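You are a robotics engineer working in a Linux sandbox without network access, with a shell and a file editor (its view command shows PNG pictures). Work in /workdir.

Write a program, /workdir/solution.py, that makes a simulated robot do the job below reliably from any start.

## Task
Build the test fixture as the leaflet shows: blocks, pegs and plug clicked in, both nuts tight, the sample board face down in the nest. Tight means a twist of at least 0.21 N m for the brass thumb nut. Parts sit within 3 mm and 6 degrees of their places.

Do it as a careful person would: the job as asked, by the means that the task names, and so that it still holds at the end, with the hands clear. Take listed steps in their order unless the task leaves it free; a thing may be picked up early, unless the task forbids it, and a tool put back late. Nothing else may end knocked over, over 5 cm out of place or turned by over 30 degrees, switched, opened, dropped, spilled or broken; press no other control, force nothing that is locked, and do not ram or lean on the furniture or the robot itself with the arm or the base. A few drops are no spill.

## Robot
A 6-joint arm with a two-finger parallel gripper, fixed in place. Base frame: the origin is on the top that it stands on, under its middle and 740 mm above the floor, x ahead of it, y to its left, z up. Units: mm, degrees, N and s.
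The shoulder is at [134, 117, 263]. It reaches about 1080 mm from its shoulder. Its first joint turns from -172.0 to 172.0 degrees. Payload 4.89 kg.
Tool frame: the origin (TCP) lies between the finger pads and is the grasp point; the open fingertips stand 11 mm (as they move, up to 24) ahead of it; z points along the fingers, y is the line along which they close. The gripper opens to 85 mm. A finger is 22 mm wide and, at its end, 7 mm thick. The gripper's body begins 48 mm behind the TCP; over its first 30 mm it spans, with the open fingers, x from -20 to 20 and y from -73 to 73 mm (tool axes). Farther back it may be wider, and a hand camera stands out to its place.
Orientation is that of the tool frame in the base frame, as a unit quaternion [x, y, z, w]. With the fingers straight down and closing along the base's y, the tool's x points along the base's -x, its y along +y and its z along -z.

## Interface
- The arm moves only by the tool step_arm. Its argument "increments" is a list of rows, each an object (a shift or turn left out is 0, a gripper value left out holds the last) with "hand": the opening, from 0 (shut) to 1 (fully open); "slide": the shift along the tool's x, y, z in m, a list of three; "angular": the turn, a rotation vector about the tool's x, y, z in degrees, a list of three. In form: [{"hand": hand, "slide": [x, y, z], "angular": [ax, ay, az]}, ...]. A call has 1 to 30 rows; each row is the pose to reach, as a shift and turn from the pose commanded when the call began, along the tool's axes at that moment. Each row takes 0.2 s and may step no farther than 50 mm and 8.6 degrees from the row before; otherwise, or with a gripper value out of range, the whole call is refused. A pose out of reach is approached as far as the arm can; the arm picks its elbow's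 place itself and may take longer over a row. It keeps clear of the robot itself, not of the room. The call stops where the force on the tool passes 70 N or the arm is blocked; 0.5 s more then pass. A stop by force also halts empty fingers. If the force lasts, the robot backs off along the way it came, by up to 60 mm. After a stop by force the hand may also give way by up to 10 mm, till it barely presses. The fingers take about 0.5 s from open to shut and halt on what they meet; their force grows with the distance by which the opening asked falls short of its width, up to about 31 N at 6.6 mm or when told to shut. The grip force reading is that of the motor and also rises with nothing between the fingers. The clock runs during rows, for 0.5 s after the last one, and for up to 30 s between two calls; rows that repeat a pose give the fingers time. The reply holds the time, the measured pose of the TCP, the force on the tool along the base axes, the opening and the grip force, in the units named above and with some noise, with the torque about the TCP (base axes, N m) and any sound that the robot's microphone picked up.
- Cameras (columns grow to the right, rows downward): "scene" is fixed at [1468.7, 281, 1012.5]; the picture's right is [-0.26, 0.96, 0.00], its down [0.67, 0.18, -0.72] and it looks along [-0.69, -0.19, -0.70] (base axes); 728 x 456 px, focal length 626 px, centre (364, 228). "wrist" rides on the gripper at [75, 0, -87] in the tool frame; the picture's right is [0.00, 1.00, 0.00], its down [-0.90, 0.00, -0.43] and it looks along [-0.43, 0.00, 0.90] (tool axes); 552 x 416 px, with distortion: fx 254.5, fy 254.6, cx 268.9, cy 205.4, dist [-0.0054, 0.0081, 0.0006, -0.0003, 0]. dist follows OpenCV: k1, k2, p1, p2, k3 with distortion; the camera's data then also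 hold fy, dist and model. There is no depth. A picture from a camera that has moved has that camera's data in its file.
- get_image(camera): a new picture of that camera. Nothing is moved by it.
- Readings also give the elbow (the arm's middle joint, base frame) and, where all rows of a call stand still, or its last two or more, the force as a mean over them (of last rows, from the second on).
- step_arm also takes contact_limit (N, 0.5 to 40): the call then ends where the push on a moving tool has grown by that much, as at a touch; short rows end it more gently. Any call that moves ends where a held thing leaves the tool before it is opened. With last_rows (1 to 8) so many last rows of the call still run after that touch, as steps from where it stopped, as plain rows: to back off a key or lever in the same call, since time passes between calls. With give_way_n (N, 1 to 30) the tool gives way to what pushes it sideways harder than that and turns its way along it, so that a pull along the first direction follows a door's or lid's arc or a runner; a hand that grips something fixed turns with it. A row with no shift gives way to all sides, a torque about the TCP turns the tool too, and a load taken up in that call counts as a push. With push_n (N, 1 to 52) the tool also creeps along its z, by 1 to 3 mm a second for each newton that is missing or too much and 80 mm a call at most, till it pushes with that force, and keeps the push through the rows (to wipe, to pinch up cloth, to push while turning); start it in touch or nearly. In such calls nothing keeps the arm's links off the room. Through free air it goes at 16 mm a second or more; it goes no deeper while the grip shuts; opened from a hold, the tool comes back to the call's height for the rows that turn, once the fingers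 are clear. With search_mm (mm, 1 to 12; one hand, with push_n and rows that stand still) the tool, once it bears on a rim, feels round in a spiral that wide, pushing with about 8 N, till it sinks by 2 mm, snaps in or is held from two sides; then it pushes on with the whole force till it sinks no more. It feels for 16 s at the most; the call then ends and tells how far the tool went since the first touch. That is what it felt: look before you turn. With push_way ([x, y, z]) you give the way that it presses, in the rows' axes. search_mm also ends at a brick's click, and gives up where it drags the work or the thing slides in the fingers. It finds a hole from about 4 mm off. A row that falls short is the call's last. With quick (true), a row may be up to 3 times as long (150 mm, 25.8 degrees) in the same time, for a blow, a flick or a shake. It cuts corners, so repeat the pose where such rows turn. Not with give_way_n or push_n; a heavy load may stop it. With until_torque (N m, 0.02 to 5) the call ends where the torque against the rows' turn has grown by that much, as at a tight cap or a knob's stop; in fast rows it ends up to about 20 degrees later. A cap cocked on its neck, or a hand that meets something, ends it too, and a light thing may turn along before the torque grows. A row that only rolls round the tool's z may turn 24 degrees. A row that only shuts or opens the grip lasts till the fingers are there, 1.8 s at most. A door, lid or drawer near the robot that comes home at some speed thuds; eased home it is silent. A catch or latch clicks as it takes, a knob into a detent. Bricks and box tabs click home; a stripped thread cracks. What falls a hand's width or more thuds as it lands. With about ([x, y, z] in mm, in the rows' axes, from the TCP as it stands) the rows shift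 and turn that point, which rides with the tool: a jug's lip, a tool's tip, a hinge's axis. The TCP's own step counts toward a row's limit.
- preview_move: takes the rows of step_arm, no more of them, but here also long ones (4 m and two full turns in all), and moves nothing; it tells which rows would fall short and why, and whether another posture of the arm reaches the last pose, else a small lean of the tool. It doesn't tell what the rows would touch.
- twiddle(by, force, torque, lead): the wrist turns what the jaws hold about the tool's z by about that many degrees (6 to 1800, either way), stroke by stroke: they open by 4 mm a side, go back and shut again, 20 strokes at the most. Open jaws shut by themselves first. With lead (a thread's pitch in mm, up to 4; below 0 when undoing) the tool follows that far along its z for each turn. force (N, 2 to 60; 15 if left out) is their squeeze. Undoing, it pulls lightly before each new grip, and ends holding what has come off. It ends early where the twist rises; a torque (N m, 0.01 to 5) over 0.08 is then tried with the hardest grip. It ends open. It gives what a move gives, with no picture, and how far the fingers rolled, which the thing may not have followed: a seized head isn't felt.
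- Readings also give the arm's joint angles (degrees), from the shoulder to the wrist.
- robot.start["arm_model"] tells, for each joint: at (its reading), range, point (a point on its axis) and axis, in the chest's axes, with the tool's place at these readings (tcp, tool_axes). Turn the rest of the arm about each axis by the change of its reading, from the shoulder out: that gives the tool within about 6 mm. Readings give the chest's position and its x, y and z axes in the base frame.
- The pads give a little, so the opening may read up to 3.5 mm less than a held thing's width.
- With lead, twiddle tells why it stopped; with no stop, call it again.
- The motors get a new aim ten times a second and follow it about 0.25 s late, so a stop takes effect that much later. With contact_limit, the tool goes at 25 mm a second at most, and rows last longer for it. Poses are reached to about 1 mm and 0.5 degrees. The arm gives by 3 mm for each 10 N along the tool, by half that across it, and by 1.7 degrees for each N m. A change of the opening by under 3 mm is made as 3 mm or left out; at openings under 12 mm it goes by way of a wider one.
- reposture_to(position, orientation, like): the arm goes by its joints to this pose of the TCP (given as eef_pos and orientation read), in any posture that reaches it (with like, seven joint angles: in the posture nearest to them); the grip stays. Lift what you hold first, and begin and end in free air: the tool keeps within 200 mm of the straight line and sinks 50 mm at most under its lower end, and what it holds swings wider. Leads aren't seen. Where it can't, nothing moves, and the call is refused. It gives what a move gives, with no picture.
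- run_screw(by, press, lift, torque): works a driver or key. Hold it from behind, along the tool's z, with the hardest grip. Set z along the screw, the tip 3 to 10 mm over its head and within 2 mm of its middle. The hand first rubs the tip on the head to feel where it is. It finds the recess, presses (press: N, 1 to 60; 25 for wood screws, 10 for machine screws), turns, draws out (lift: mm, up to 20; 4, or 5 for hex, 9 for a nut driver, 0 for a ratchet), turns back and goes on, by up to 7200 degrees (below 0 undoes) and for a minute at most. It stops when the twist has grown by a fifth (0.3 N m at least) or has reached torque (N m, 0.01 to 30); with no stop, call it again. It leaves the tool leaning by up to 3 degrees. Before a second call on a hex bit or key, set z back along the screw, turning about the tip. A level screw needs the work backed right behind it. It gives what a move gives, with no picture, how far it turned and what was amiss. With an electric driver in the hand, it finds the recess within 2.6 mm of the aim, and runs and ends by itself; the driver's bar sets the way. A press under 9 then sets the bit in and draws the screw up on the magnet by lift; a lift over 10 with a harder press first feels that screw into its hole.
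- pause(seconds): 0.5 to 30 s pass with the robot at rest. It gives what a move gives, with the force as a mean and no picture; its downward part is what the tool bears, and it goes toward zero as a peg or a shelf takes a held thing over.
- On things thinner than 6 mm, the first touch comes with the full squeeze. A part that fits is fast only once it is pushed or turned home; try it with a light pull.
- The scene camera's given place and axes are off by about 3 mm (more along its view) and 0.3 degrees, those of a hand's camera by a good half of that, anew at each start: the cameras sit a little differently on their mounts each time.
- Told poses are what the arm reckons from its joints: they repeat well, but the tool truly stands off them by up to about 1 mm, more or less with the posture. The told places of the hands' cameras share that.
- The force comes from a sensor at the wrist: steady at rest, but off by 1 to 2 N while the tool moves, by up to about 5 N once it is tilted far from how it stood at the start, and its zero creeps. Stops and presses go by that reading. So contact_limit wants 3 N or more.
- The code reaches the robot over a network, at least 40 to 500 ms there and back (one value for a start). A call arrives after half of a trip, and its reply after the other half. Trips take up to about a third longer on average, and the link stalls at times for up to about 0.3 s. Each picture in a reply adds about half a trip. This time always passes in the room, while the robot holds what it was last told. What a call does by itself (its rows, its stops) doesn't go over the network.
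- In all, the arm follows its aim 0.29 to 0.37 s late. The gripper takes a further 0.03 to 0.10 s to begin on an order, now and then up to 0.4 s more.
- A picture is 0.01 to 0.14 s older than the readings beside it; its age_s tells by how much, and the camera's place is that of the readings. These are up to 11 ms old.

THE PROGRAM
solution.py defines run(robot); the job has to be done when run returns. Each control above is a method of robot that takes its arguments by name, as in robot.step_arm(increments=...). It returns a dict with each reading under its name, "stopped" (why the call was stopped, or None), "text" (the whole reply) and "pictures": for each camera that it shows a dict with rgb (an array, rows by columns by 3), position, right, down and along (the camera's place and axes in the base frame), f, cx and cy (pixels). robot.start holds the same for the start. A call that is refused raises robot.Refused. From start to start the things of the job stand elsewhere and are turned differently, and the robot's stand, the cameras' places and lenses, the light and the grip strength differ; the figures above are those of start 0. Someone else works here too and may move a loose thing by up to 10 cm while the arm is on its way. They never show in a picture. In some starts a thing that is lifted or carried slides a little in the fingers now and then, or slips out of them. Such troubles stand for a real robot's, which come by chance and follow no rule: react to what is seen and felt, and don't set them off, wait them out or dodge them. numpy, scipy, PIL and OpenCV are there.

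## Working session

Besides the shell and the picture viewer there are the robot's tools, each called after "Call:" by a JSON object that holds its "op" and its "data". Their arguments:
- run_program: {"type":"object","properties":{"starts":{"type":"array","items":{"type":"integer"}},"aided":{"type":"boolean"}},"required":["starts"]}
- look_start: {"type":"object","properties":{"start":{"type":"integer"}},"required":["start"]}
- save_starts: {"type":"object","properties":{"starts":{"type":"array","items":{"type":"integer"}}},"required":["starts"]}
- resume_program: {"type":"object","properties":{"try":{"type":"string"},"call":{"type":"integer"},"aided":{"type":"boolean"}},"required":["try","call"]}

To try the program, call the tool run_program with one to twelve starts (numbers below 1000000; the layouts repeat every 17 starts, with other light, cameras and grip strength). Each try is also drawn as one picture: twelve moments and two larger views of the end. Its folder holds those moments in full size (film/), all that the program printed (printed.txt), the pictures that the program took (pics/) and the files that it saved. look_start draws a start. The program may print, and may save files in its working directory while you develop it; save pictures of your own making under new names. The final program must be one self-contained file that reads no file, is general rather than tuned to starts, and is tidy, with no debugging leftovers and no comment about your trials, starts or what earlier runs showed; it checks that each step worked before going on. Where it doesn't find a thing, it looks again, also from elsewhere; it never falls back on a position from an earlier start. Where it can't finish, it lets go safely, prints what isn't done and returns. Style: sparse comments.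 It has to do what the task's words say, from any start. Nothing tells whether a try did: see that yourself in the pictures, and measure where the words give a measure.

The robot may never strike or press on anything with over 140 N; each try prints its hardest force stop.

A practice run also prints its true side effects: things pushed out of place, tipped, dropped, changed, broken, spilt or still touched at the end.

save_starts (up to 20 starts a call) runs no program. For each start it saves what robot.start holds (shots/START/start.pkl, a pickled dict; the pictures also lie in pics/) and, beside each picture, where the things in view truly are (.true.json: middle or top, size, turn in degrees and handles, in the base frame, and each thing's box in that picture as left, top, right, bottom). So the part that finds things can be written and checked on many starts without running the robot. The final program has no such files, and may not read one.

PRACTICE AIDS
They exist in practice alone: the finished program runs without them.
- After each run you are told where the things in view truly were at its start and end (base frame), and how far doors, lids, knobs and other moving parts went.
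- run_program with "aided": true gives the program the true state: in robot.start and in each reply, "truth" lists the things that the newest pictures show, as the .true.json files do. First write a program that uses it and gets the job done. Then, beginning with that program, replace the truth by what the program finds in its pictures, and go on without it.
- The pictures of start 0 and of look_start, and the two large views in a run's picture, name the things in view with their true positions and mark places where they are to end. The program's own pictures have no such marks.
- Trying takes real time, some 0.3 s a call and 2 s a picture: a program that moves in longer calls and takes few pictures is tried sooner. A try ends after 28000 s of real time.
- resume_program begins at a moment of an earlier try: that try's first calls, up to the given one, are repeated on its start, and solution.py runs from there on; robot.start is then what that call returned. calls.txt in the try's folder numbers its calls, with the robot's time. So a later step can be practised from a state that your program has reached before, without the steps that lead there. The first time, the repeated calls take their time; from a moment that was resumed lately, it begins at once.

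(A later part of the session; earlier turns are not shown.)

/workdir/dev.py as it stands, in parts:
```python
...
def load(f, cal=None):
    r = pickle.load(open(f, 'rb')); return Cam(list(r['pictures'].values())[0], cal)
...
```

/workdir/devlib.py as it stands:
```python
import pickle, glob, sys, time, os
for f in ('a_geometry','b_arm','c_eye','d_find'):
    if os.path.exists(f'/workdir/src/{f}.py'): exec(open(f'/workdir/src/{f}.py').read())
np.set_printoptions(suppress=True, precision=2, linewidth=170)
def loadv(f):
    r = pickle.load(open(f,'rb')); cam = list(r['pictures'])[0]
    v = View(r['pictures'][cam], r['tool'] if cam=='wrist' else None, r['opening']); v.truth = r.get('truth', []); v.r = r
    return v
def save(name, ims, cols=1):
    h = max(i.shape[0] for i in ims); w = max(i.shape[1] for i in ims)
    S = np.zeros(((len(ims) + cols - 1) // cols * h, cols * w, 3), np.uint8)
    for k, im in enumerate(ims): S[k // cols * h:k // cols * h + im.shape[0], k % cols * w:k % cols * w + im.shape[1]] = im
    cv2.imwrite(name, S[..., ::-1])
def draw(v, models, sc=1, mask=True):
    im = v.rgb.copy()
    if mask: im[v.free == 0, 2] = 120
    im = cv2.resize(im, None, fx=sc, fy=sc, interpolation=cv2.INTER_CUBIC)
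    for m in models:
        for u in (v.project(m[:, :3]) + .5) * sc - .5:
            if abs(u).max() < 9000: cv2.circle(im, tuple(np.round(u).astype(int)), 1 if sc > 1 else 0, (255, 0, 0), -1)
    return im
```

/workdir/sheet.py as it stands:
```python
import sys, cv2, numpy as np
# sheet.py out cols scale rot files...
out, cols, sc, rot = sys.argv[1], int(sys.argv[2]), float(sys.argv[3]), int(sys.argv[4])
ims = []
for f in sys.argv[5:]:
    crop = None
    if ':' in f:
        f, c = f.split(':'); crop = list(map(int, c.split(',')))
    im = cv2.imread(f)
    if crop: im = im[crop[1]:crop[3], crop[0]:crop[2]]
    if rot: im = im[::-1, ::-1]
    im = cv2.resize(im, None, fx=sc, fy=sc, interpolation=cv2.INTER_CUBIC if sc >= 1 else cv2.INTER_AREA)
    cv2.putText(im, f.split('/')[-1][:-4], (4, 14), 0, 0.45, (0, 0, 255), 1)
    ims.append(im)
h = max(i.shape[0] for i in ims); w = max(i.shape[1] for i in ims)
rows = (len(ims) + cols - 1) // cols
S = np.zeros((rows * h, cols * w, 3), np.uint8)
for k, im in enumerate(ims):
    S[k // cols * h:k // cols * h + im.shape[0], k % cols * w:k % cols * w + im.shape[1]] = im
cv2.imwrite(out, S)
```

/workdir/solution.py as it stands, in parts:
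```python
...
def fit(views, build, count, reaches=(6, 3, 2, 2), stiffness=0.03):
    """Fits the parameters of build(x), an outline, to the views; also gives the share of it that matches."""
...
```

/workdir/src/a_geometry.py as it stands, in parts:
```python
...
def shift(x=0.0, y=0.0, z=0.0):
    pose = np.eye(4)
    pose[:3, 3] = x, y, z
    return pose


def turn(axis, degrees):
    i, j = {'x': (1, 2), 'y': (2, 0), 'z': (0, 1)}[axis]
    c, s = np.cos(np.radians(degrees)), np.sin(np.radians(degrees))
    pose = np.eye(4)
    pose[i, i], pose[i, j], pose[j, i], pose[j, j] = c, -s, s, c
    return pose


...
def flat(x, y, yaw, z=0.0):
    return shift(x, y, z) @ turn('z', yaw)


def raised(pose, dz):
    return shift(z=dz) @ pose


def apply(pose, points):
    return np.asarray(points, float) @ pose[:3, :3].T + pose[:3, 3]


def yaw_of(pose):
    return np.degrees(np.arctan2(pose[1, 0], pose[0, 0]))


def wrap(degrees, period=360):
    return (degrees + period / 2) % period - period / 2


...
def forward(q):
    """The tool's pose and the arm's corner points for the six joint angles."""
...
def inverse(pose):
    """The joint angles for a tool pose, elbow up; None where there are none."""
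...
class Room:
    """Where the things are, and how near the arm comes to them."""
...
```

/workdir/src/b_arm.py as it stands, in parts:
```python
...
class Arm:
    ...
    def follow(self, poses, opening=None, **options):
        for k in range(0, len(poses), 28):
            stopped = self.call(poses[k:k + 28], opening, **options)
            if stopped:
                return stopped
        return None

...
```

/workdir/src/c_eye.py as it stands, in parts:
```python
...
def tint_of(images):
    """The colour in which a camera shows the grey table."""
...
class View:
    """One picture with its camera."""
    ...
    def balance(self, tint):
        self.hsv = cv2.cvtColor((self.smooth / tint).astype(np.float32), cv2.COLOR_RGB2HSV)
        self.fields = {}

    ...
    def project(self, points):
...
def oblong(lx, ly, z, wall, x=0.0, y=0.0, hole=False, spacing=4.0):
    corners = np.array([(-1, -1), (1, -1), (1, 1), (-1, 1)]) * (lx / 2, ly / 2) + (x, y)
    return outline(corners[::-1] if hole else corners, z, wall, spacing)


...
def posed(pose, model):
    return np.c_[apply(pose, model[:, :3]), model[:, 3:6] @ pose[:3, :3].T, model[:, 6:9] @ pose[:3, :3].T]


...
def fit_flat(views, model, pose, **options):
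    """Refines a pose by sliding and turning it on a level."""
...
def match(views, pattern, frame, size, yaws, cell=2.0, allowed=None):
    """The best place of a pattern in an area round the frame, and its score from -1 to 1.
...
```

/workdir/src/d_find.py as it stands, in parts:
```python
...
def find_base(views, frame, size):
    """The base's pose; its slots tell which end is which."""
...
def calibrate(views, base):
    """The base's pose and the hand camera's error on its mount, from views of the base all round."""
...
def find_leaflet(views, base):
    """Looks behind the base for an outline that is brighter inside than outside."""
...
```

View /workdir/v/a.png

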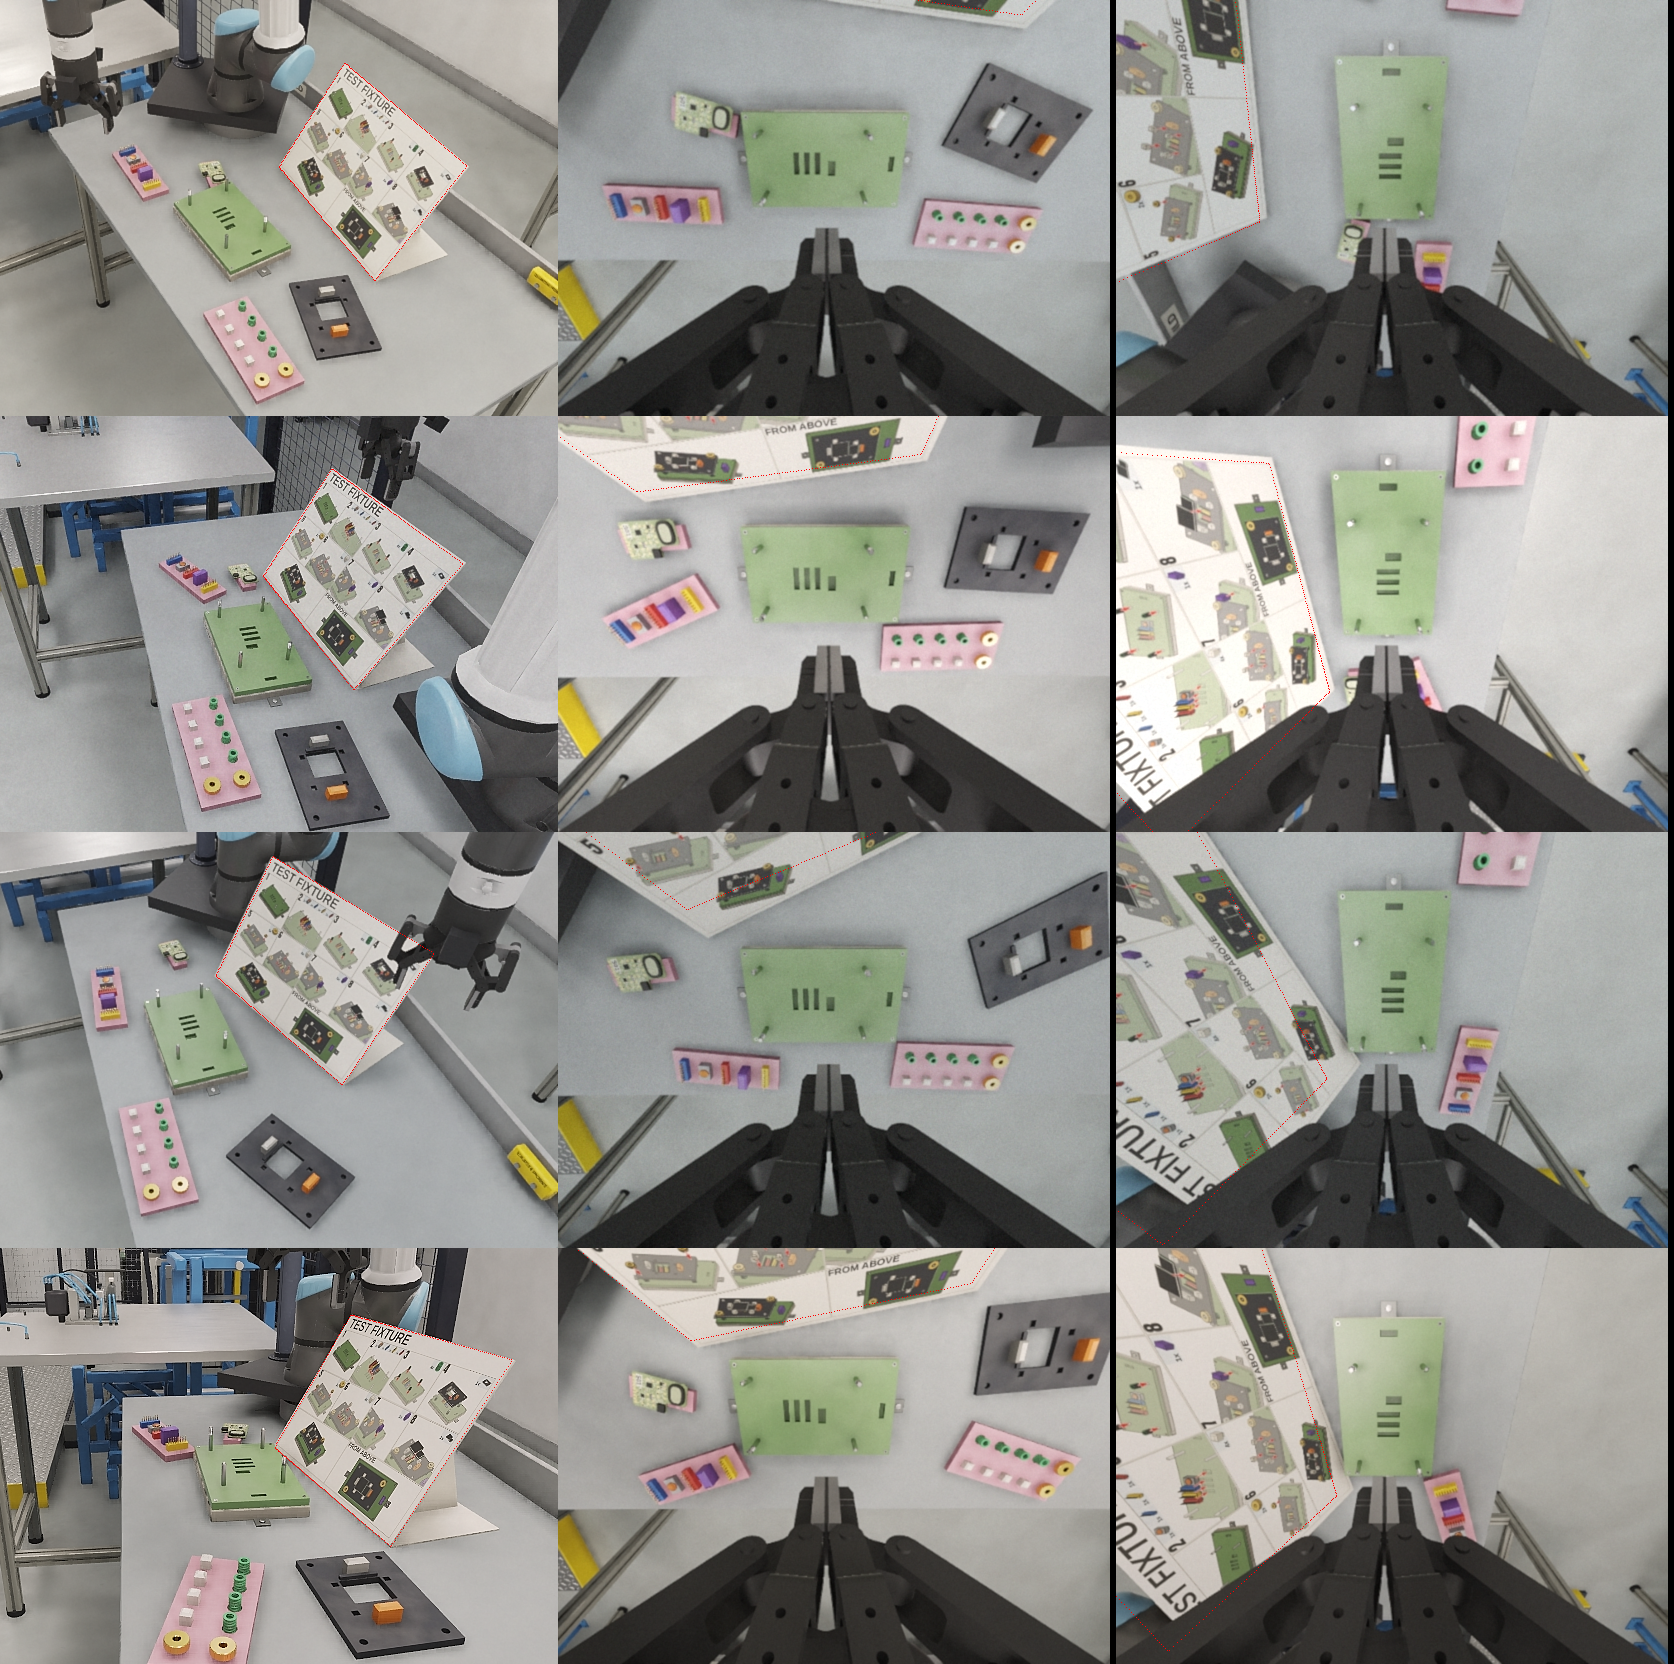

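```bash
cd /workdir && cat > t7.py <<'E'
from devlib import *
from scipy.optimize import minimize
ims=[]
for s in (0,1,2,3,4,5,8,9,12,13,14,15):
    H=[loadv(f'runs/016_start{s}/high{i}.pkl') for i in range(4)]; C=[loadv(f) for f in sorted(glob.glob(f'runs/016_start{s}/cal*.pkl'))]
    sc=loadv(f'runs/016_start{s}/scene.pkl')
    tint=tint_of([v.rgb for v in H])
    for v in H+C: v.balance(tint)
    b0,s0=match([sc],PATTERNS['base'],np.eye(4),(1800,1800),range(0,180,5),5.)
    base,s1=find_base(H[:1],b0,(80,80))
    b2,cal,q=calibrate(H[:3]+C,base)
    leaf,ls=find_leaflet([sc,H[0],H[2]],b2)
    V=[sc,H[0],H[2],H[3]]
    best=None
    for t in np.arange(0,0.06,0.008):
        # slide toward the scene camera, shrinking
        c=sc.pose[:3,3]; p=leaf.copy(); p[:3,3]+=t*(c-p[:3,3])
        def build(x): return posed(shift(*x[:3])@p@turn('x',-61)@turn('z',x[3]/3)@turn('x',61+x[4]/3), oblong(424*(1-t)+x[5],304*(1-t)+x[6],0,0,0,(304*(1-t)+x[6])/2,spacing=10)[:,:9]*1) if 0 else posed(shift(*x[:3])@p@turn('x',-61)@turn('z',x[3]/3)@turn('x',61+x[4]/3), oblong(424,304,0,0,0,152,spacing=10)*np.r_[(424*(1-t)+x[5])/424,(304*(1-t)+x[6])/304,np.ones(7)])
        x,q=fit(V,build,7,reaches=(6,4,3,2),stiffness=0.02)
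        if best is None or q>best[0]: best=q,t,x,build(x),p
    q,t,x,m,p=best
    P=inv(b2)@shift(*x[:3])@p
    print(s,'%.2f'%q,t,P[:3,3],'yaw %.1f lean %.1f w %.0f h %.0f'%(yaw_of(P)+x[3]/3,61+x[4]/3,424*(1-t)+x[5],304*(1-t)+x[6]))
    if s in(0,5,12): ims+=[draw(sc,[m],mask=False)[:416,170:],draw(H[0],[m],mask=False),draw(H[3],[m],mask=False)]
save('v/a.png',ims,3)
E
python t7.py
```

```text
0 0.87 0.0 [ 71.55 214.77  14.86] yaw -6.2 lean 60.0 w 420 h 300
1 0.72 0.048 [-48.1  133.48  25.86] yaw 7.2 lean 59.7 w 415 h 295
2 0.61 0.016 [ 65.11 179.75  15.81] yaw 17.0 lean 59.9 w 415 h 295
3 0.76 0.0 [ 26.56 207.64  -0.83] yaw 1.3 lean 59.9 w 425 h 304
4 0.69 0.024 [  7.8  173.9   19.33] yaw 18.5 lean 60.4 w 417 h 297
5 0.62 0.0 [-10.46 199.01  -4.7 ] yaw 19.1 lean 60.0 w 431 h 307
8 0.90 0.0 [-34.48 220.47   4.94] yaw -1.7 lean 59.9 w 421 h 301
9 0.67 0.0 [ -8.76 146.65   4.34] yaw 9.5 lean 60.4 w 422 h 300
12 0.70 0.0 [ 21.92 135.18   5.55] yaw 10.1 lean 59.8 w 423 h 303
13 0.61 0.0 [-17.13 103.76   4.47] yaw 1.9 lean 60.0 w 425 h 301
14 0.56 0.016 [ 28.45 139.36  13.51] yaw 6.5 lean 59.6 w 413 h 296
15 0.67 0.0 [ 70.43 144.67  13.1 ] yaw -3.7 lean 57.4 w 425 h 290
```

```bash
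cd /workdir && python sheet.py v/a.png 3 2.4 0 runs/016_start5/high0.png:60,0,290,120 runs/016_start5/high3.png:100,150,330,300 runs/016_start5/high1.png:240,20,470,150 runs/016_start12/high0.png:60,0,290,120 runs/016_start12/high3.png:100,150,330,300 runs/016_start12/high1.png:240,20,470,150 runs/016_start1/high0.png:20,0,250,120 runs/016_start1/high3.png:100,170,330,320 runs/016_start1/high1.png:200,0,430,130
```

```text
(no output)
```

View /workdir/v/a.png

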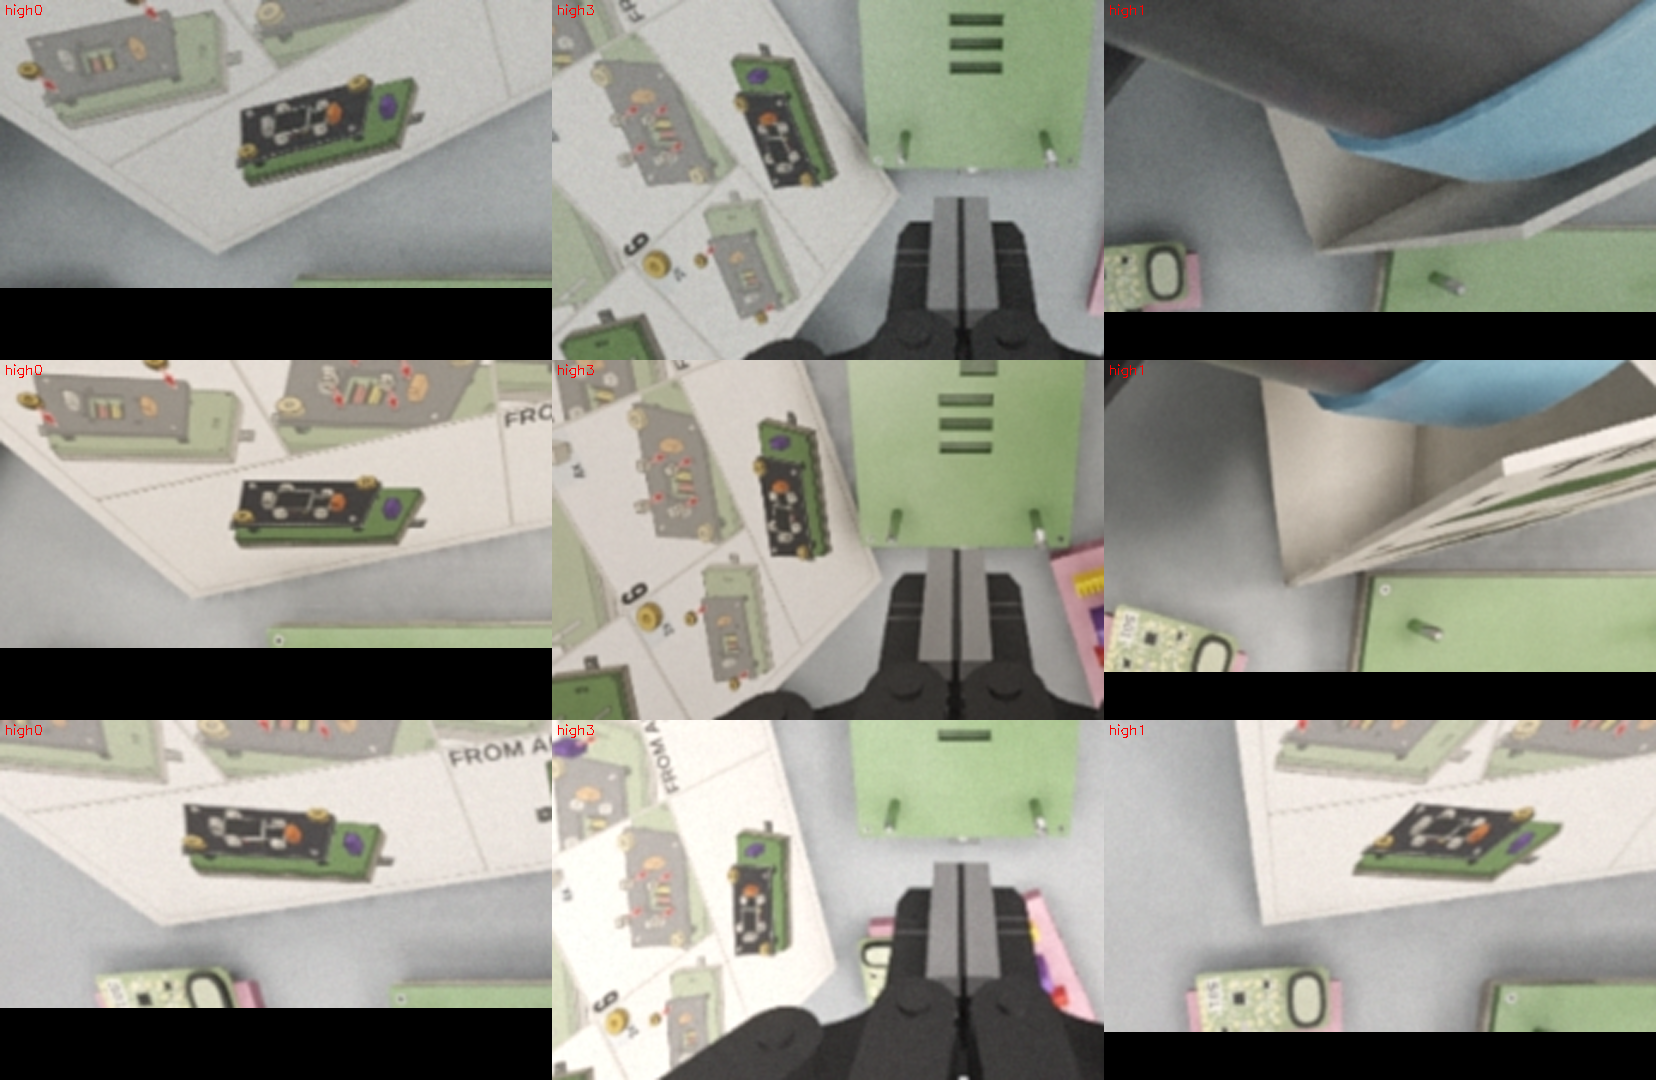

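```bash
cd /workdir && cat > t8.py <<'E'
from devlib import *
D={5:((150,105.4),(243.8,230.8),(329.2,122.9)),12:((140,99.2),(236.7,240.8),(316.7,112.9)),1:((87.5,85),(218.3,274.2),(266.7,85))}
for s,px in D.items():
    H=[loadv(f'runs/016_start{s}/high{i}.pkl') for i in range(4)]; C=[loadv(f) for f in sorted(glob.glob(f'runs/016_start{s}/cal*.pkl'))]
    sc=loadv(f'runs/016_start{s}/scene.pkl')
    tint=tint_of([v.rgb for v in H])
    for v in H+C: v.balance(tint)
    b0,s0=match([sc],PATTERNS['base'],np.eye(4),(1800,1800),range(0,180,5),5.)
    base,s1=find_base(H[:1],b0,(80,80))
    b2,cal,q=calibrate(H+C,base)
    V=[H[0],H[3],H[1]]
    r=least_squares(lambda p:np.concatenate([v.project(apply(b2,p))-np.array(u)+0.3 for v,u in zip(V,px)]),[-200,100,0])
    leaf,ls=find_leaflet([sc,H[0],H[2]],b2)
    print(s,r.x,r.fun,apply(inv(b2)@leaf,[-212,0,0]),sc.project(apply(b2,r.x)),sc.project(apply(leaf,[-212,0,0])),apply(inv(b2),sc.pose[:3,3]))
    print([ (t['name'],t['centre'],t['size'],t['yaw']) for v in H+[sc] for t in v.truth if 'leaf' in t['name']][:1])
E
python t8.py
```

```text
5 [-174.01   75.81    7.68] [ 5.84 11.07 -7.04  4.24 -3.23 -7.05] [-207.04  131.23    0.  ] [368.44 154.05] [385.54 143.54] [ 712.25 -215.16  821.8 ]
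[]
12 [-178.14   80.34    5.03] [ 3.51  8.83 -5.45  2.47 -2.14 -5.65] [-192.56  102.69    0.  ] [435.38 199.89] [444.18 199.27] [ 936.78 -192.72  440.1 ]
[]
1 [-270.37  111.88    7.38] [-0.62  0.2  -0.09 -0.87  0.14  0.04] [-283.3  124.5    0. ] [430.16 160.83] [432.92 159.83] [ 704.82 -282.45  717.5 ]
[]
```

```bash
cd /workdir && cat >> t8.py <<'E'
    for v,u in zip(V,px):
        r=least_squares(lambda p:v.project(apply(b2,[*p,7.4]))-np.array(u)+0.3,[-200,100]); print('    ',r.x, v.r['time'] if 'time' in v.r else '')
E
python t8.py; cat runs/016_start5/printed.txt | cut -c1-400; cat runs/016_start12/printed.txt | cut -c1-400; cat runs/016_start5/calls.txt | cut -c1-200
```

```text
5 [-174.01   75.81    7.68] [ 5.84 11.07 -7.04  4.24 -3.23 -7.05] [-207.04  131.23    0.  ] [368.44 154.05] [385.54 143.54] [ 712.25 -215.16  821.8 ]
[]
     [-180.05   92.2 ] 
     [-164.43   61.61] 
     [-167.74   65.01] 
12 [-178.14   80.34    5.03] [ 3.51  8.83 -5.45  2.47 -2.14 -5.65] [-192.56  102.69    0.  ] [435.38 199.89] [444.18 199.27] [ 936.78 -192.72  440.1 ]
[]
     [-179.72   93.25] 
     [-170.81   68.82] 
     [-174.55   72.18] 
1 [-270.37  111.88    7.38] [-0.62  0.2  -0.09 -0.87  0.14  0.04] [-283.3  124.5    0. ] [430.16 160.83] [432.92 159.83] [ 704.82 -282.45  717.5 ]
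[]
     [-269.36  112.15] 
     [-272.68  111.89] 
     [-270.58  111.94] 
[460.  95.] 45.0 0.35057783
[475. 100.] 45.0 0.66359425
1 1.0 s step_arm
2 1.1 s get_image
3 6.8 s step_arm
4 7.0 s get_image
5 11.0 s step_arm
6 11.2 s get_image
7 17.8 s step_arm
8 19.7 s step_arm
9 19.9 s get_image
10 24.0 s step_arm
11 24.2 s get_image
12 30.8 s step_arm
13 32.0 s step_arm
14 32.2 s get_image
15 36.4 s step_arm
16 36.6 s get_image
17 43.3 s step_arm
18 47.1 s step_arm
19 47.3 s get_image
```

View /workdir/runs/016_start5/film.png

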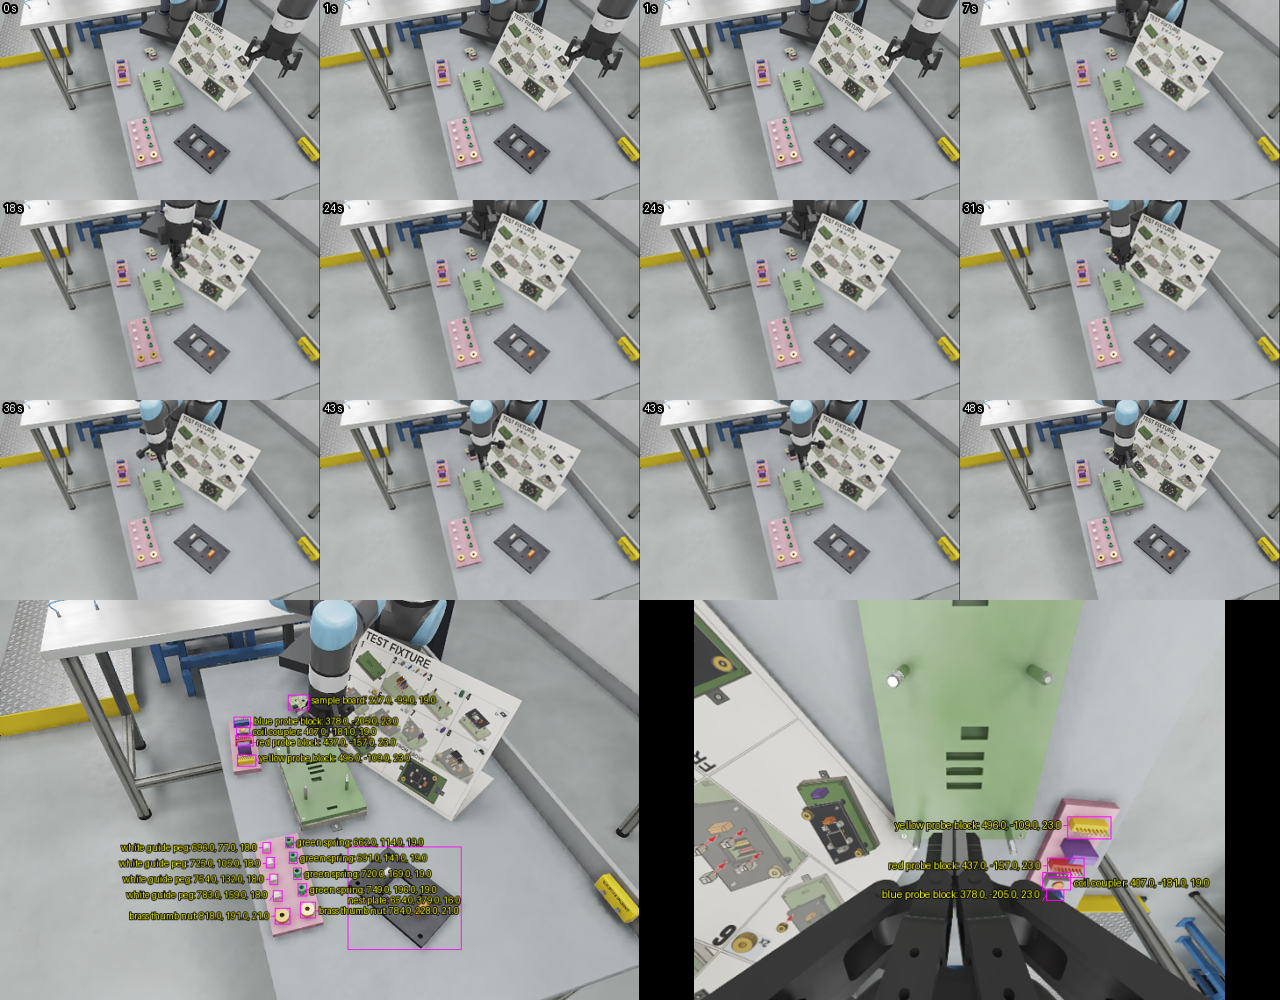

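```bash
cd /workdir && ls runs/016_start5/film runs/016_start5; python - <<'E'
from devlib import *
r=pickle.load(open('shots/5/start.pkl','rb'))
print(r['arm_model'])
for s in range(17):
    r=pickle.load(open(f'shots/{s}/start.pkl','rb'))
    sc=View(r['pictures']['scene'])
    B=flat(320,-462,90) if s in (1,8,11) else flat(465,83,45)
    leaf,ls=find_leaflet([sc],B)
    c=apply(leaf,[[-210,0,0],[-210,300,0],[210,300,0]])
    k=c[1] if norm(c[1][:2]-(60,0))<norm(c[2][:2]-(60,0)) else c[2]
    print(s,r['joint angles'],r['eef_pos'],'%.1f'%ls,(inv(B)@leaf)[:2,3],'%.0f'%wrap(yaw_of(leaf)-yaw_of(B)),'corner',k,'r %.0f az %.0f'%(norm(k[:2]-(60,0)),np.degrees(np.arctan2(k[1],k[0]-60))))
E
```

```text
runs/016_start5:
cal0.pkl
cal0.png
cal1.pkl
cal1.png
cal2.pkl
cal2.png
calls.txt
film
film.png
high0.pkl
high0.png
high1.pkl
high1.png
high2.pkl
high2.png
high3.pkl
high3.png
pics
printed.txt
scene.pkl
scene.png
solution.py

runs/016_start5/film:
00_0s.png
01_1s.png
02_1s.png
03_7s.png
04_18s.png
05_24s.png
06_24s.png
07_31s.png
08_36s.png
09_43s.png
10_43s.png
11_48s.png
{'at': [35.29, 21.83, 0.0, 77.4, 99.2, 90.02, 35.28], 'range': [[-170.0, 170.0], [-95.0, 112.0], [0.0, 0.0], [2.0, 164.0], [-66.0, 273.0], [-170.0, 170.0], [-175.0, 175.0]], 'point': [[60.0, 0.0, 0.0], [-19.7, 112.6, 0.0], [-19.7, 112.6, 0.0], [184.9, 97.0, 394.6], [500.8, 320.6, 331.7], [427.4, 424.2, 331.7], [509.0, 481.9, 231.6]], 'axis': [[0.0, 0.0, 1.0], [-0.5778, 0.8162, 0.0], [0.0, 0.0, 0.0], [-0.5778, 0.8162, 0.0], [0.5778, -0.8162, 0.0], [-0.8162, -0.5778, 0.0005], [-0.0003, -0.0005, -1.0]], 'slides': [False, False, False, False, False, False, False], 'tcp': [508.9, 481.9, 89.6], 'tool_axes': [[-1.0, -0.0003, 0.0003], [-0.0003, 1.0, -0.0005], [-0.0003, -0.0005, -1.0]]}
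0 [-32.3, 11.9, 0.0, 103.1, 114.9, 90.0, -32.3] [589.9, -177.2, 271.2] 5.5 [ 60.67 227.  ] -6 corner [ 92.5  269.51 262.39] r 271 az 83
1 [-101.1, 3.5, 0.0, 107.3, 110.8, 90.0, -101.2] [96.2, -508.7, 306.0] 4.5 [-72.67 148.5 ] 6 corner [   3.22 -342.48  262.39] r 347 az -99
2 [10.9, 14.2, 0.0, 87.7, 101.8, 90.0, 10.9] [611.7, 242.5, 352.5] 3.8 [ 50.44 191.5 ] 16 corner [137.24 138.93 262.39] r 159 az 61
3 [9.6, 13.7, 0.0, 88.2, 101.9, 90.0, 9.5] [613.8, 229.7, 353.8] 4.4 [ 28.22 207.5 ] 2 corner [ 88.18 197.47 262.39] r 199 az 82
4 [25.1, 9.1, 0.0, 105.9, 114.9, 89.9, 25.1] [476.2, 342.9, 275.4] 5.7 [ 16.22 202.  ] 18 corner [109.77 114.27 262.39] r 125 az 66
5 [35.3, 21.8, 0.0, 77.4, 99.2, 90.0, 35.3] [508.8, 481.8, 352.5] 4.7 [ -6.  198.5] 18 corner [ 96.53  96.08 262.39] r 103 az 69
6 [12.1, 14.5, 0.0, 87.2, 101.7, 90.0, 12.0] [609.2, 254.5, 352.9] 4.0 [ -0.  148.5] 8 corner [118.17 105.71 262.39] r 121 az 61
7 [9.6, 13.7, 0.0, 88.3, 101.9, 90.0, 9.5] [613.6, 229.2, 352.9] 3.5 [ 22.22 166.5 ] 0 corner [111.64 170.8  262.39] r 178 az 73
8 [-79.1, -5.2, 0.0, 117.2, 112.0, 90.0, -79.1] [272.1, -391.7, 297.5] 4.9 [-38.44 227.  ] -2 corner [ -45.03 -285.5   262.39] r 304 az -110
9 [11.9, 12.0, 0.0, 86.1, 98.1, 90.0, 11.9] [596.5, 250.2, 380.9] 4.6 [-16.22 154.  ] 8 corner [102.81  98.13 262.39] r 107 az 66
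10 [-0.4, 8.6, 0.0, 93.4, 101.9, 90.1, -0.5] [607.2, 130.2, 359.7] 3.9 [ 66.67 191.5 ] -2 corner [124.28 226.5  262.39] r 235 az 74
11 [-29.7, -7.4, 0.0, 110.2, 102.9, 90.0, -29.7] [498.1, -95.4, 355.7] 5.4 [-121.33  177.  ] 8 corner [ -30.25 -395.62  262.39] r 406 az -103
12 [11.6, 14.4, 0.0, 87.4, 101.8, 90.1, 11.6] [610.5, 249.3, 353.2] 4.6 [ 10.22 143.  ] 10 corner [131.52 102.75 262.39] r 125 az 55
13 [6.7, 12.8, 0.0, 89.3, 102.2, 90.0, 6.7] [617.8, 200.3, 353.1] 2.8 [-16.22 107.5 ] 2 corner [127.46  95.33 262.39] r 117 az 55
14 [11.9, 10.7, 0.0, 125.6, 136.3, 90.0, 11.9] [472.3, 223.6, 155.0] 3.6 [ 16.22 148.5 ] 5 corner [125.06 132.1  262.39] r 147 az 64
15 [5.0, 12.3, 0.0, 90.0, 102.2, 90.0, 5.0] [619.4, 183.4, 352.9] 3.9 [ 56.44 147.  ] -5 corner [146.61 203.29 262.39] r 221 az 67
16 [-17.1, -12.4, 0.0, 118.7, 106.4, 90.0, -17.1] [467.5, 15.0, 325.9] 2.9 [-28.22 236.  ] -14 corner [ 23.12 244.21 262.39] r 247 az 99
```

```bash
cd /workdir && cat > src/ex13.py <<'E'

import pickle
def run(robot):
    room = Room(); arm = Arm(robot, room)
    def snap(name, cam='wrist'):
        r = robot.get_image(camera=cam); r['tool'] = arm.pose; r['opening'] = arm.opening; r['q'] = arm.reply['joint angles']
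        pickle.dump(r, open(name + '.pkl', 'wb')); cv2.imwrite(name + '.png', r['pictures'][cam]['rgb'][..., ::-1])
    q = inverse(arm.aim)
    snap('s00', 'scene')
    k = 0
    while q[0] > -65:
        q1 = q - (8, 0, 0, 0, 0, 0); k += 1
        arm.follow([forward(q + (q1 - q) * t)[0] for t in np.linspace(0, 1, 9)[1:]]); q = q1
        print(arm.reply['joint angles'], arm.force, [l for l in arm.reply['text'].split('\n') if 'heard' in l or 'stop' in l])
        snap('s%02d' % k, 'scene')
E
cat src/a_geometry.py src/b_arm.py src/c_eye.py src/d_find.py src/ex13.py > solution.py
```

```text
(no output)
```

Call:
{"op": "run_program", "data": {"starts": [5,13]}}

```text
start 5: the program ran to its end; ended at 36 s after 27 calls; force stops 0; side effects: fx leaflet is still touched; picture: runs/017_start5/film.png
truly, at the start (base frame, mm): nest plate middle [654.0, 379.0, 16.0], turned 73.0 degrees; green spring middle [662.0, 114.0, 19.0], turned 43.0 degrees; green spring middle [691.0, 141.0, 19.0], turned 43.0 degrees; green spring middle [720.0, 169.0, 19.0], turned 43.0 degrees; green spring middle [749.0, 196.0, 19.0], turned 43.0 degrees; sample board middle [227.0, -99.0, 19.0], turned -40.0 degrees; red probe block middle [437.0, -157.0, 23.0], turned 39.0 degrees; yellow probe block middle [496.0, -109.0, 23.0], turned 39.0 degrees; blue probe block middle [378.0, -205.0, 23.0], turned 39.0 degrees; coil coupler middle [407.0, -181.0, 19.0], turned 39.0 degrees; brass thumb nut middle [818.0, 191.0, 21.0], turned 43.0 degrees; brass thumb nut middle [784.0, 228.0, 21.0], turned 43.0 degrees; white guide peg middle [696.0, 77.0, 18.0], turned 43.0 degrees; white guide peg middle [725.0, 105.0, 18.0], turned 43.0 degrees; white guide peg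 middle [754.0, 132.0, 18.0], turned 43.0 degrees; white guide peg middle [783.0, 159.0, 18.0], turned 43.0 degrees
truly, at the end (base frame, mm): nest plate middle [654.0, 379.0, 16.0], turned 73.0 degrees; green spring middle [662.0, 114.0, 19.0], turned 43.0 degrees; green spring middle [691.0, 141.0, 19.0], turned 43.0 degrees; green spring middle [720.0, 169.0, 19.0], turned 43.0 degrees; green spring middle [749.0, 196.0, 19.0], turned 43.0 degrees; sample board middle [227.0, -99.0, 19.0], turned -40.0 degrees; red probe block middle [437.0, -157.0, 23.0], turned 39.0 degrees; yellow probe block middle [496.0, -109.0, 23.0], turned 39.0 degrees; blue probe block middle [378.0, -205.0, 23.0], turned 39.0 degrees; coil coupler middle [407.0, -181.0, 19.0], turned 39.0 degrees; brass thumb nut middle [818.0, 191.0, 21.0], turned 43.0 degrees; brass thumb nut middle [784.0, 228.0, 21.0], turned 43.0 degrees; white guide peg middle [696.0, 77.0, 18.0], turned 43.0 degrees; white guide peg middle [725.0, 105.0, 18.0], turned 43.0 degrees; white guide peg middle [754.0, 132.0, 18.0], turned 43.0 degrees; white guide peg middle [783.0, 159.0, 18.0], turned 43.0 degrees
[27.3, 21.9, 0.0, 77.3, 99.2, 90.2, 35.3] [0.1 0.1 0.1] []
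[19.2, 21.8, 0.0, 77.4, 99.1, 89.8, 35.3] [ 0.4  0.4 -0.2] []
[11.2, 21.9, 0.0, 77.3, 99.1, 89.9, 35.2] [0.1 0.5 0.2] []
[3.3, 21.9, 0.0, 77.4, 99.3, 90.0, 35.4] [-0.1  0.3  0. ] []
[-4.7, 21.7, 0.0, 77.6, 99.6, 89.9, 35.3] [0.2 0.2 0. ] []
[-12.7, 21.8, 0.0, 77.4, 99.2, 89.9, 35.2] [ 0.4  0.4 -0.2] []
[-20.7, 22.0, 0.0, 77.1, 98.8, 90.0, 35.5] [0.2 0.4 0.3] []
[-28.7, 21.8, 0.0, 77.3, 99.1, 89.9, 35.0] [0.7 0.3 0.1] []
[-36.7, 22.0, 0.0, 77.1, 98.8, 90.1, 35.3] [0.5 0.5 0.2] []
[-44.7, 21.8, 0.0, 77.5, 99.3, 89.7, 35.3] [ 0.5  0.4 -0.1] []
[-52.7, 21.9, 0.0, 77.3, 99.1, 89.8, 35.2] [0.5 0.6 0. ] []
[-60.6, 21.9, 0.0, 77.2, 98.9, 90.0, 35.5] [ 0.6  0.1 -0.1] []
[-68.5, 21.9, 0.0, 77.2, 98.9, 90.1, 35.5] [0.7 0.2 0.2] []

start 13: the program ran to its end; ended at 27 s after 19 calls; force stops 0; side effects: fx leaflet is still touched; picture: runs/017_start13/film.png
truly, at the start (base frame, mm): nest plate middle [674.0, 328.0, 16.0], turned 30.0 degrees; green spring middle [703.0, 166.0, 19.0], turned 47.0 degrees; green spring middle [730.0, 195.0, 19.0], turned 47.0 degrees; green spring middle [758.0, 224.0, 19.0], turned 47.0 degrees; green spring middle [785.0, 254.0, 19.0], turned 47.0 degrees; sample board middle [323.0, -110.0, 19.0], turned -83.0 degrees; red probe block middle [357.0, -249.0, 23.0], turned 40.0 degrees; yellow probe block middle [416.0, -200.0, 23.0], turned 40.0 degrees; blue probe block middle [299.0, -298.0, 23.0], turned 40.0 degrees; coil coupler middle [328.0, -273.0, 19.0], turned 40.0 degrees; brass thumb nut middle [854.0, 254.0, 21.0], turned 47.0 degrees; brass thumb nut middle [817.0, 288.0, 21.0], turned 47.0 degrees; white guide peg middle [740.0, 132.0, 18.0], turned 47.0 degrees; white guide peg middle [767.0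, 161.0, 18.0], turned 47.0 degrees; white guide peg middle [794.0, 190.0, 18.0], turned 47.0 degrees; white guide peg middle [822.0, 219.0, 18.0], turned 47.0 degrees
truly, at the end (base frame, mm): nest plate middle [674.0, 328.0, 16.0], turned 30.0 degrees; green spring middle [703.0, 166.0, 19.0], turned 47.0 degrees; green spring middle [730.0, 195.0, 19.0], turned 47.0 degrees; green spring middle [758.0, 224.0, 19.0], turned 47.0 degrees; green spring middle [785.0, 254.0, 19.0], turned 47.0 degrees; sample board middle [323.0, -110.0, 19.0], turned -83.0 degrees; red probe block middle [357.0, -249.0, 23.0], turned 40.0 degrees; yellow probe block middle [416.0, -200.0, 23.0], turned 40.0 degrees; blue probe block middle [299.0, -298.0, 23.0], turned 40.0 degrees; coil coupler middle [328.0, -273.0, 19.0], turned 40.0 degrees; brass thumb nut middle [854.0, 254.0, 21.0], turned 47.0 degrees; brass thumb nut middle [817.0, 288.0, 21.0], turned 47.0 degrees; white guide peg middle [740.0, 132.0, 18.0], turned 47.0 degrees; white guide peg middle [767.0, 161.0, 18.0], turned 47.0 degrees; white guide peg middle [794.0, 190.0, 18.0], turned 47.0 degrees; white guide peg middle [822.0, 219.0, 18.0], turned 47.0 degrees
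[-1.3, 12.7, 0.0, 89.4, 102.2, 90.0, 6.6] [0.1 0.2 0. ] []
[-9.4, 12.7, 0.0, 89.5, 102.3, 89.9, 6.7] [ 0.  -0.2  0. ] []
[-17.4, 12.7, 0.0, 89.6, 102.4, 89.9, 6.8] [ 0.2 -0.1 -0.3] []
[-25.4, 12.8, 0.0, 89.2, 101.9, 89.8, 6.5] [-0.2 -0.1 -0.2] []
[-33.4, 12.7, 0.0, 89.5, 102.2, 89.7, 6.5] [ 0.1 -0.3 -0.2] []
[-41.4, 12.8, 0.0, 89.4, 102.1, 89.8, 6.5] [ 0.6 -0.2  0. ] []
[-49.4, 12.9, 0.0, 89.1, 101.8, 89.9, 6.5] [ 0.2 -0.2  0. ] []
[-57.4, 12.7, 0.0, 89.5, 102.3, 89.8, 6.5] [ 0.2  0.  -0.2] []
[-65.3, 12.7, 0.0, 89.5, 102.2, 89.8, 6.6] [ 0.2 -0.4 -0.1] []
```

```bash
cd /workdir && python sheet.py v/a.png 4 1.3 0 $(for k in 00 02 04 06 08 10 12 13; do echo runs/017_start5/s$k.png:290,0,610,270; done) $(for k in 00 03 06 09; do echo runs/017_start13/s$k.png:290,0,610,270; done); cat > t8.py <<'E'
from devlib import *
for s in (5,13):
    B=flat(465,83,45); leaf=None
    m=oblong(420,300,0,0,0,150,spacing=10)
    for f in sorted(glob.glob(f'runs/017_start{s}/s??.pkl')):
        v=loadv(f); leaf,ls=find_leaflet([v],B)
        leaf,q=fit_flat([v],m,raised(leaf,7))
        c=apply(leaf,[-210,300,0])
        print(s,v.r['q'][0],'%.1f %.2f'%(ls,q),(inv(B)@leaf)[:2,3],'%.1f'%wrap(yaw_of(leaf)-45),c,'r %.0f az %.0f'%(norm(c[:2]-(60,0)),np.degrees(np.arctan2(c[1],c[0]-60))),'local',apply(inv(flat(60,0,v.r['q'][0])),c))
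E
python t8.py
```

```text
5 35.3 4.7 0.58 [  1.82 194.56] 19.4 [106.81  95.32 269.39] r 106 az 64 local [ 93.28  50.74 269.39]
5 27.3 4.2 0.56 [  1.84 194.51] 19.4 [106.83  95.35 269.39] r 106 az 64 local [ 85.35  63.25 269.39]
5 19.2 4.5 0.60 [  1.93 194.56] 19.4 [106.99  95.23 269.39] r 106 az 64 local [ 75.69  74.48 269.39]
5 11.2 2.3 0.49 [  0.   198.95] 18.2 [ 99.75 101.94 269.39] r 109 az 69 local [ 58.8   92.27 269.39]
5 3.3 5.0 0.54 [  3.62 190.79] 20.6 [113.52  89.18 269.39] r 104 az 59 local [ 58.57  85.95 269.39]
5 -4.7 4.6 0.56 [  8.06 181.71] 23.3 [129.49  75.75 269.39] r 103 az 47 local [ 63.05  81.19 269.39]
5 -12.7 4.0 0.55 [ 13.28 172.24] 26.3 [147.44  61.99 269.39] r 107 az 35 local [ 71.67  79.69 269.39]
5 -20.7 4.0 0.75 [ 14.54 168.11] 27.4 [154.25  55.99 269.39] r 110 az 31 local [ 68.38  85.69 269.39]
5 -28.7 1.5 0.44 [ 14.45 164.24] 28.3 [159.4   50.05 269.39] r 111 az 27 local [ 63.15  91.63 269.39]
5 -36.7 1.2 0.50 [ 15.27 149.14] 27.0 [167.08  44.53 269.39] r 116 az 23 local [ 59.24  99.7  269.39]
5 -44.7 0.2 0.22 [146.55 155.19] -2.1 [206.02 260.17 269.39] r 298 az 61 local [-79.21 287.64 269.39]
5 -52.7 0.2 0.24 [142.87 155.15] -2.2 [203.39 257.94 269.39] r 295 az 61 local [-118.29  270.37  269.39]
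5 -60.6 0.4 0.34 [107.58 160.43] -0.6 [175.82 229.59 269.39] r 257 az 63 local [-143.17  213.61  269.39]
5 -68.5 -0.1 0.33 [ -1.15 161.68] -0.6 [ 98.05 153.56 269.39] r 158 az 76 local [-128.93   91.68  269.39]
13 6.7 2.8 0.74 [-13.24 102.02] 2.1 [133.99  91.04 269.39] r 117 az 51 local [ 84.1   81.79 269.39]
13 -1.3 2.3 0.65 [-12.1  102.31] 2.0 [134.5   92.46 269.39] r 119 az 51 local [ 72.39  94.12 269.39]
13 -9.4 2.5 0.75 [-10.72  94.45] 4.3 [143.44  77.79 269.39] r 114 az 43 local [ 69.61  90.38 269.39]
13 -17.4 3.0 0.72 [-12.75  90.61] 5.4 [145.99  68.96 269.39] r 110 az 39 local [ 61.43  91.52 269.39]
13 -25.4 1.5 0.45 [-15.4   87.03] 6.7 [148.3   58.91 269.39] r 106 az 34 local [ 54.5   91.09 269.39]
13 -33.4 0.8 0.53 [-20.37  76.18] 5.7 [151.12  52.24 269.39] r 105 az 30 local [ 47.32  93.77 269.39]
13 -41.4 0.2 0.19 [53.85 64.3 ] -37.6 [230.53 283.54 269.39] r 331 az 59 local [-59.59 325.46 269.39]
13 -49.4 0.2 0.28 [-153.58  282.6 ] 35.0 [-23.    -7.45 269.39] r 83 az -175 local [-48.35 -67.87 269.39]
13 -57.4 0.6 0.38 [-127.07  260.51] 41.2 [ 31.85 -22.5  269.39] r 36 az -141 local [  3.79 -35.84 269.39]
13 -65.3 0.0 0.24 [-177.41  328.8 ] -13.8 [-147.92  205.61  269.39] r 292 az 135 local [-273.68 -102.98  269.39]
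```

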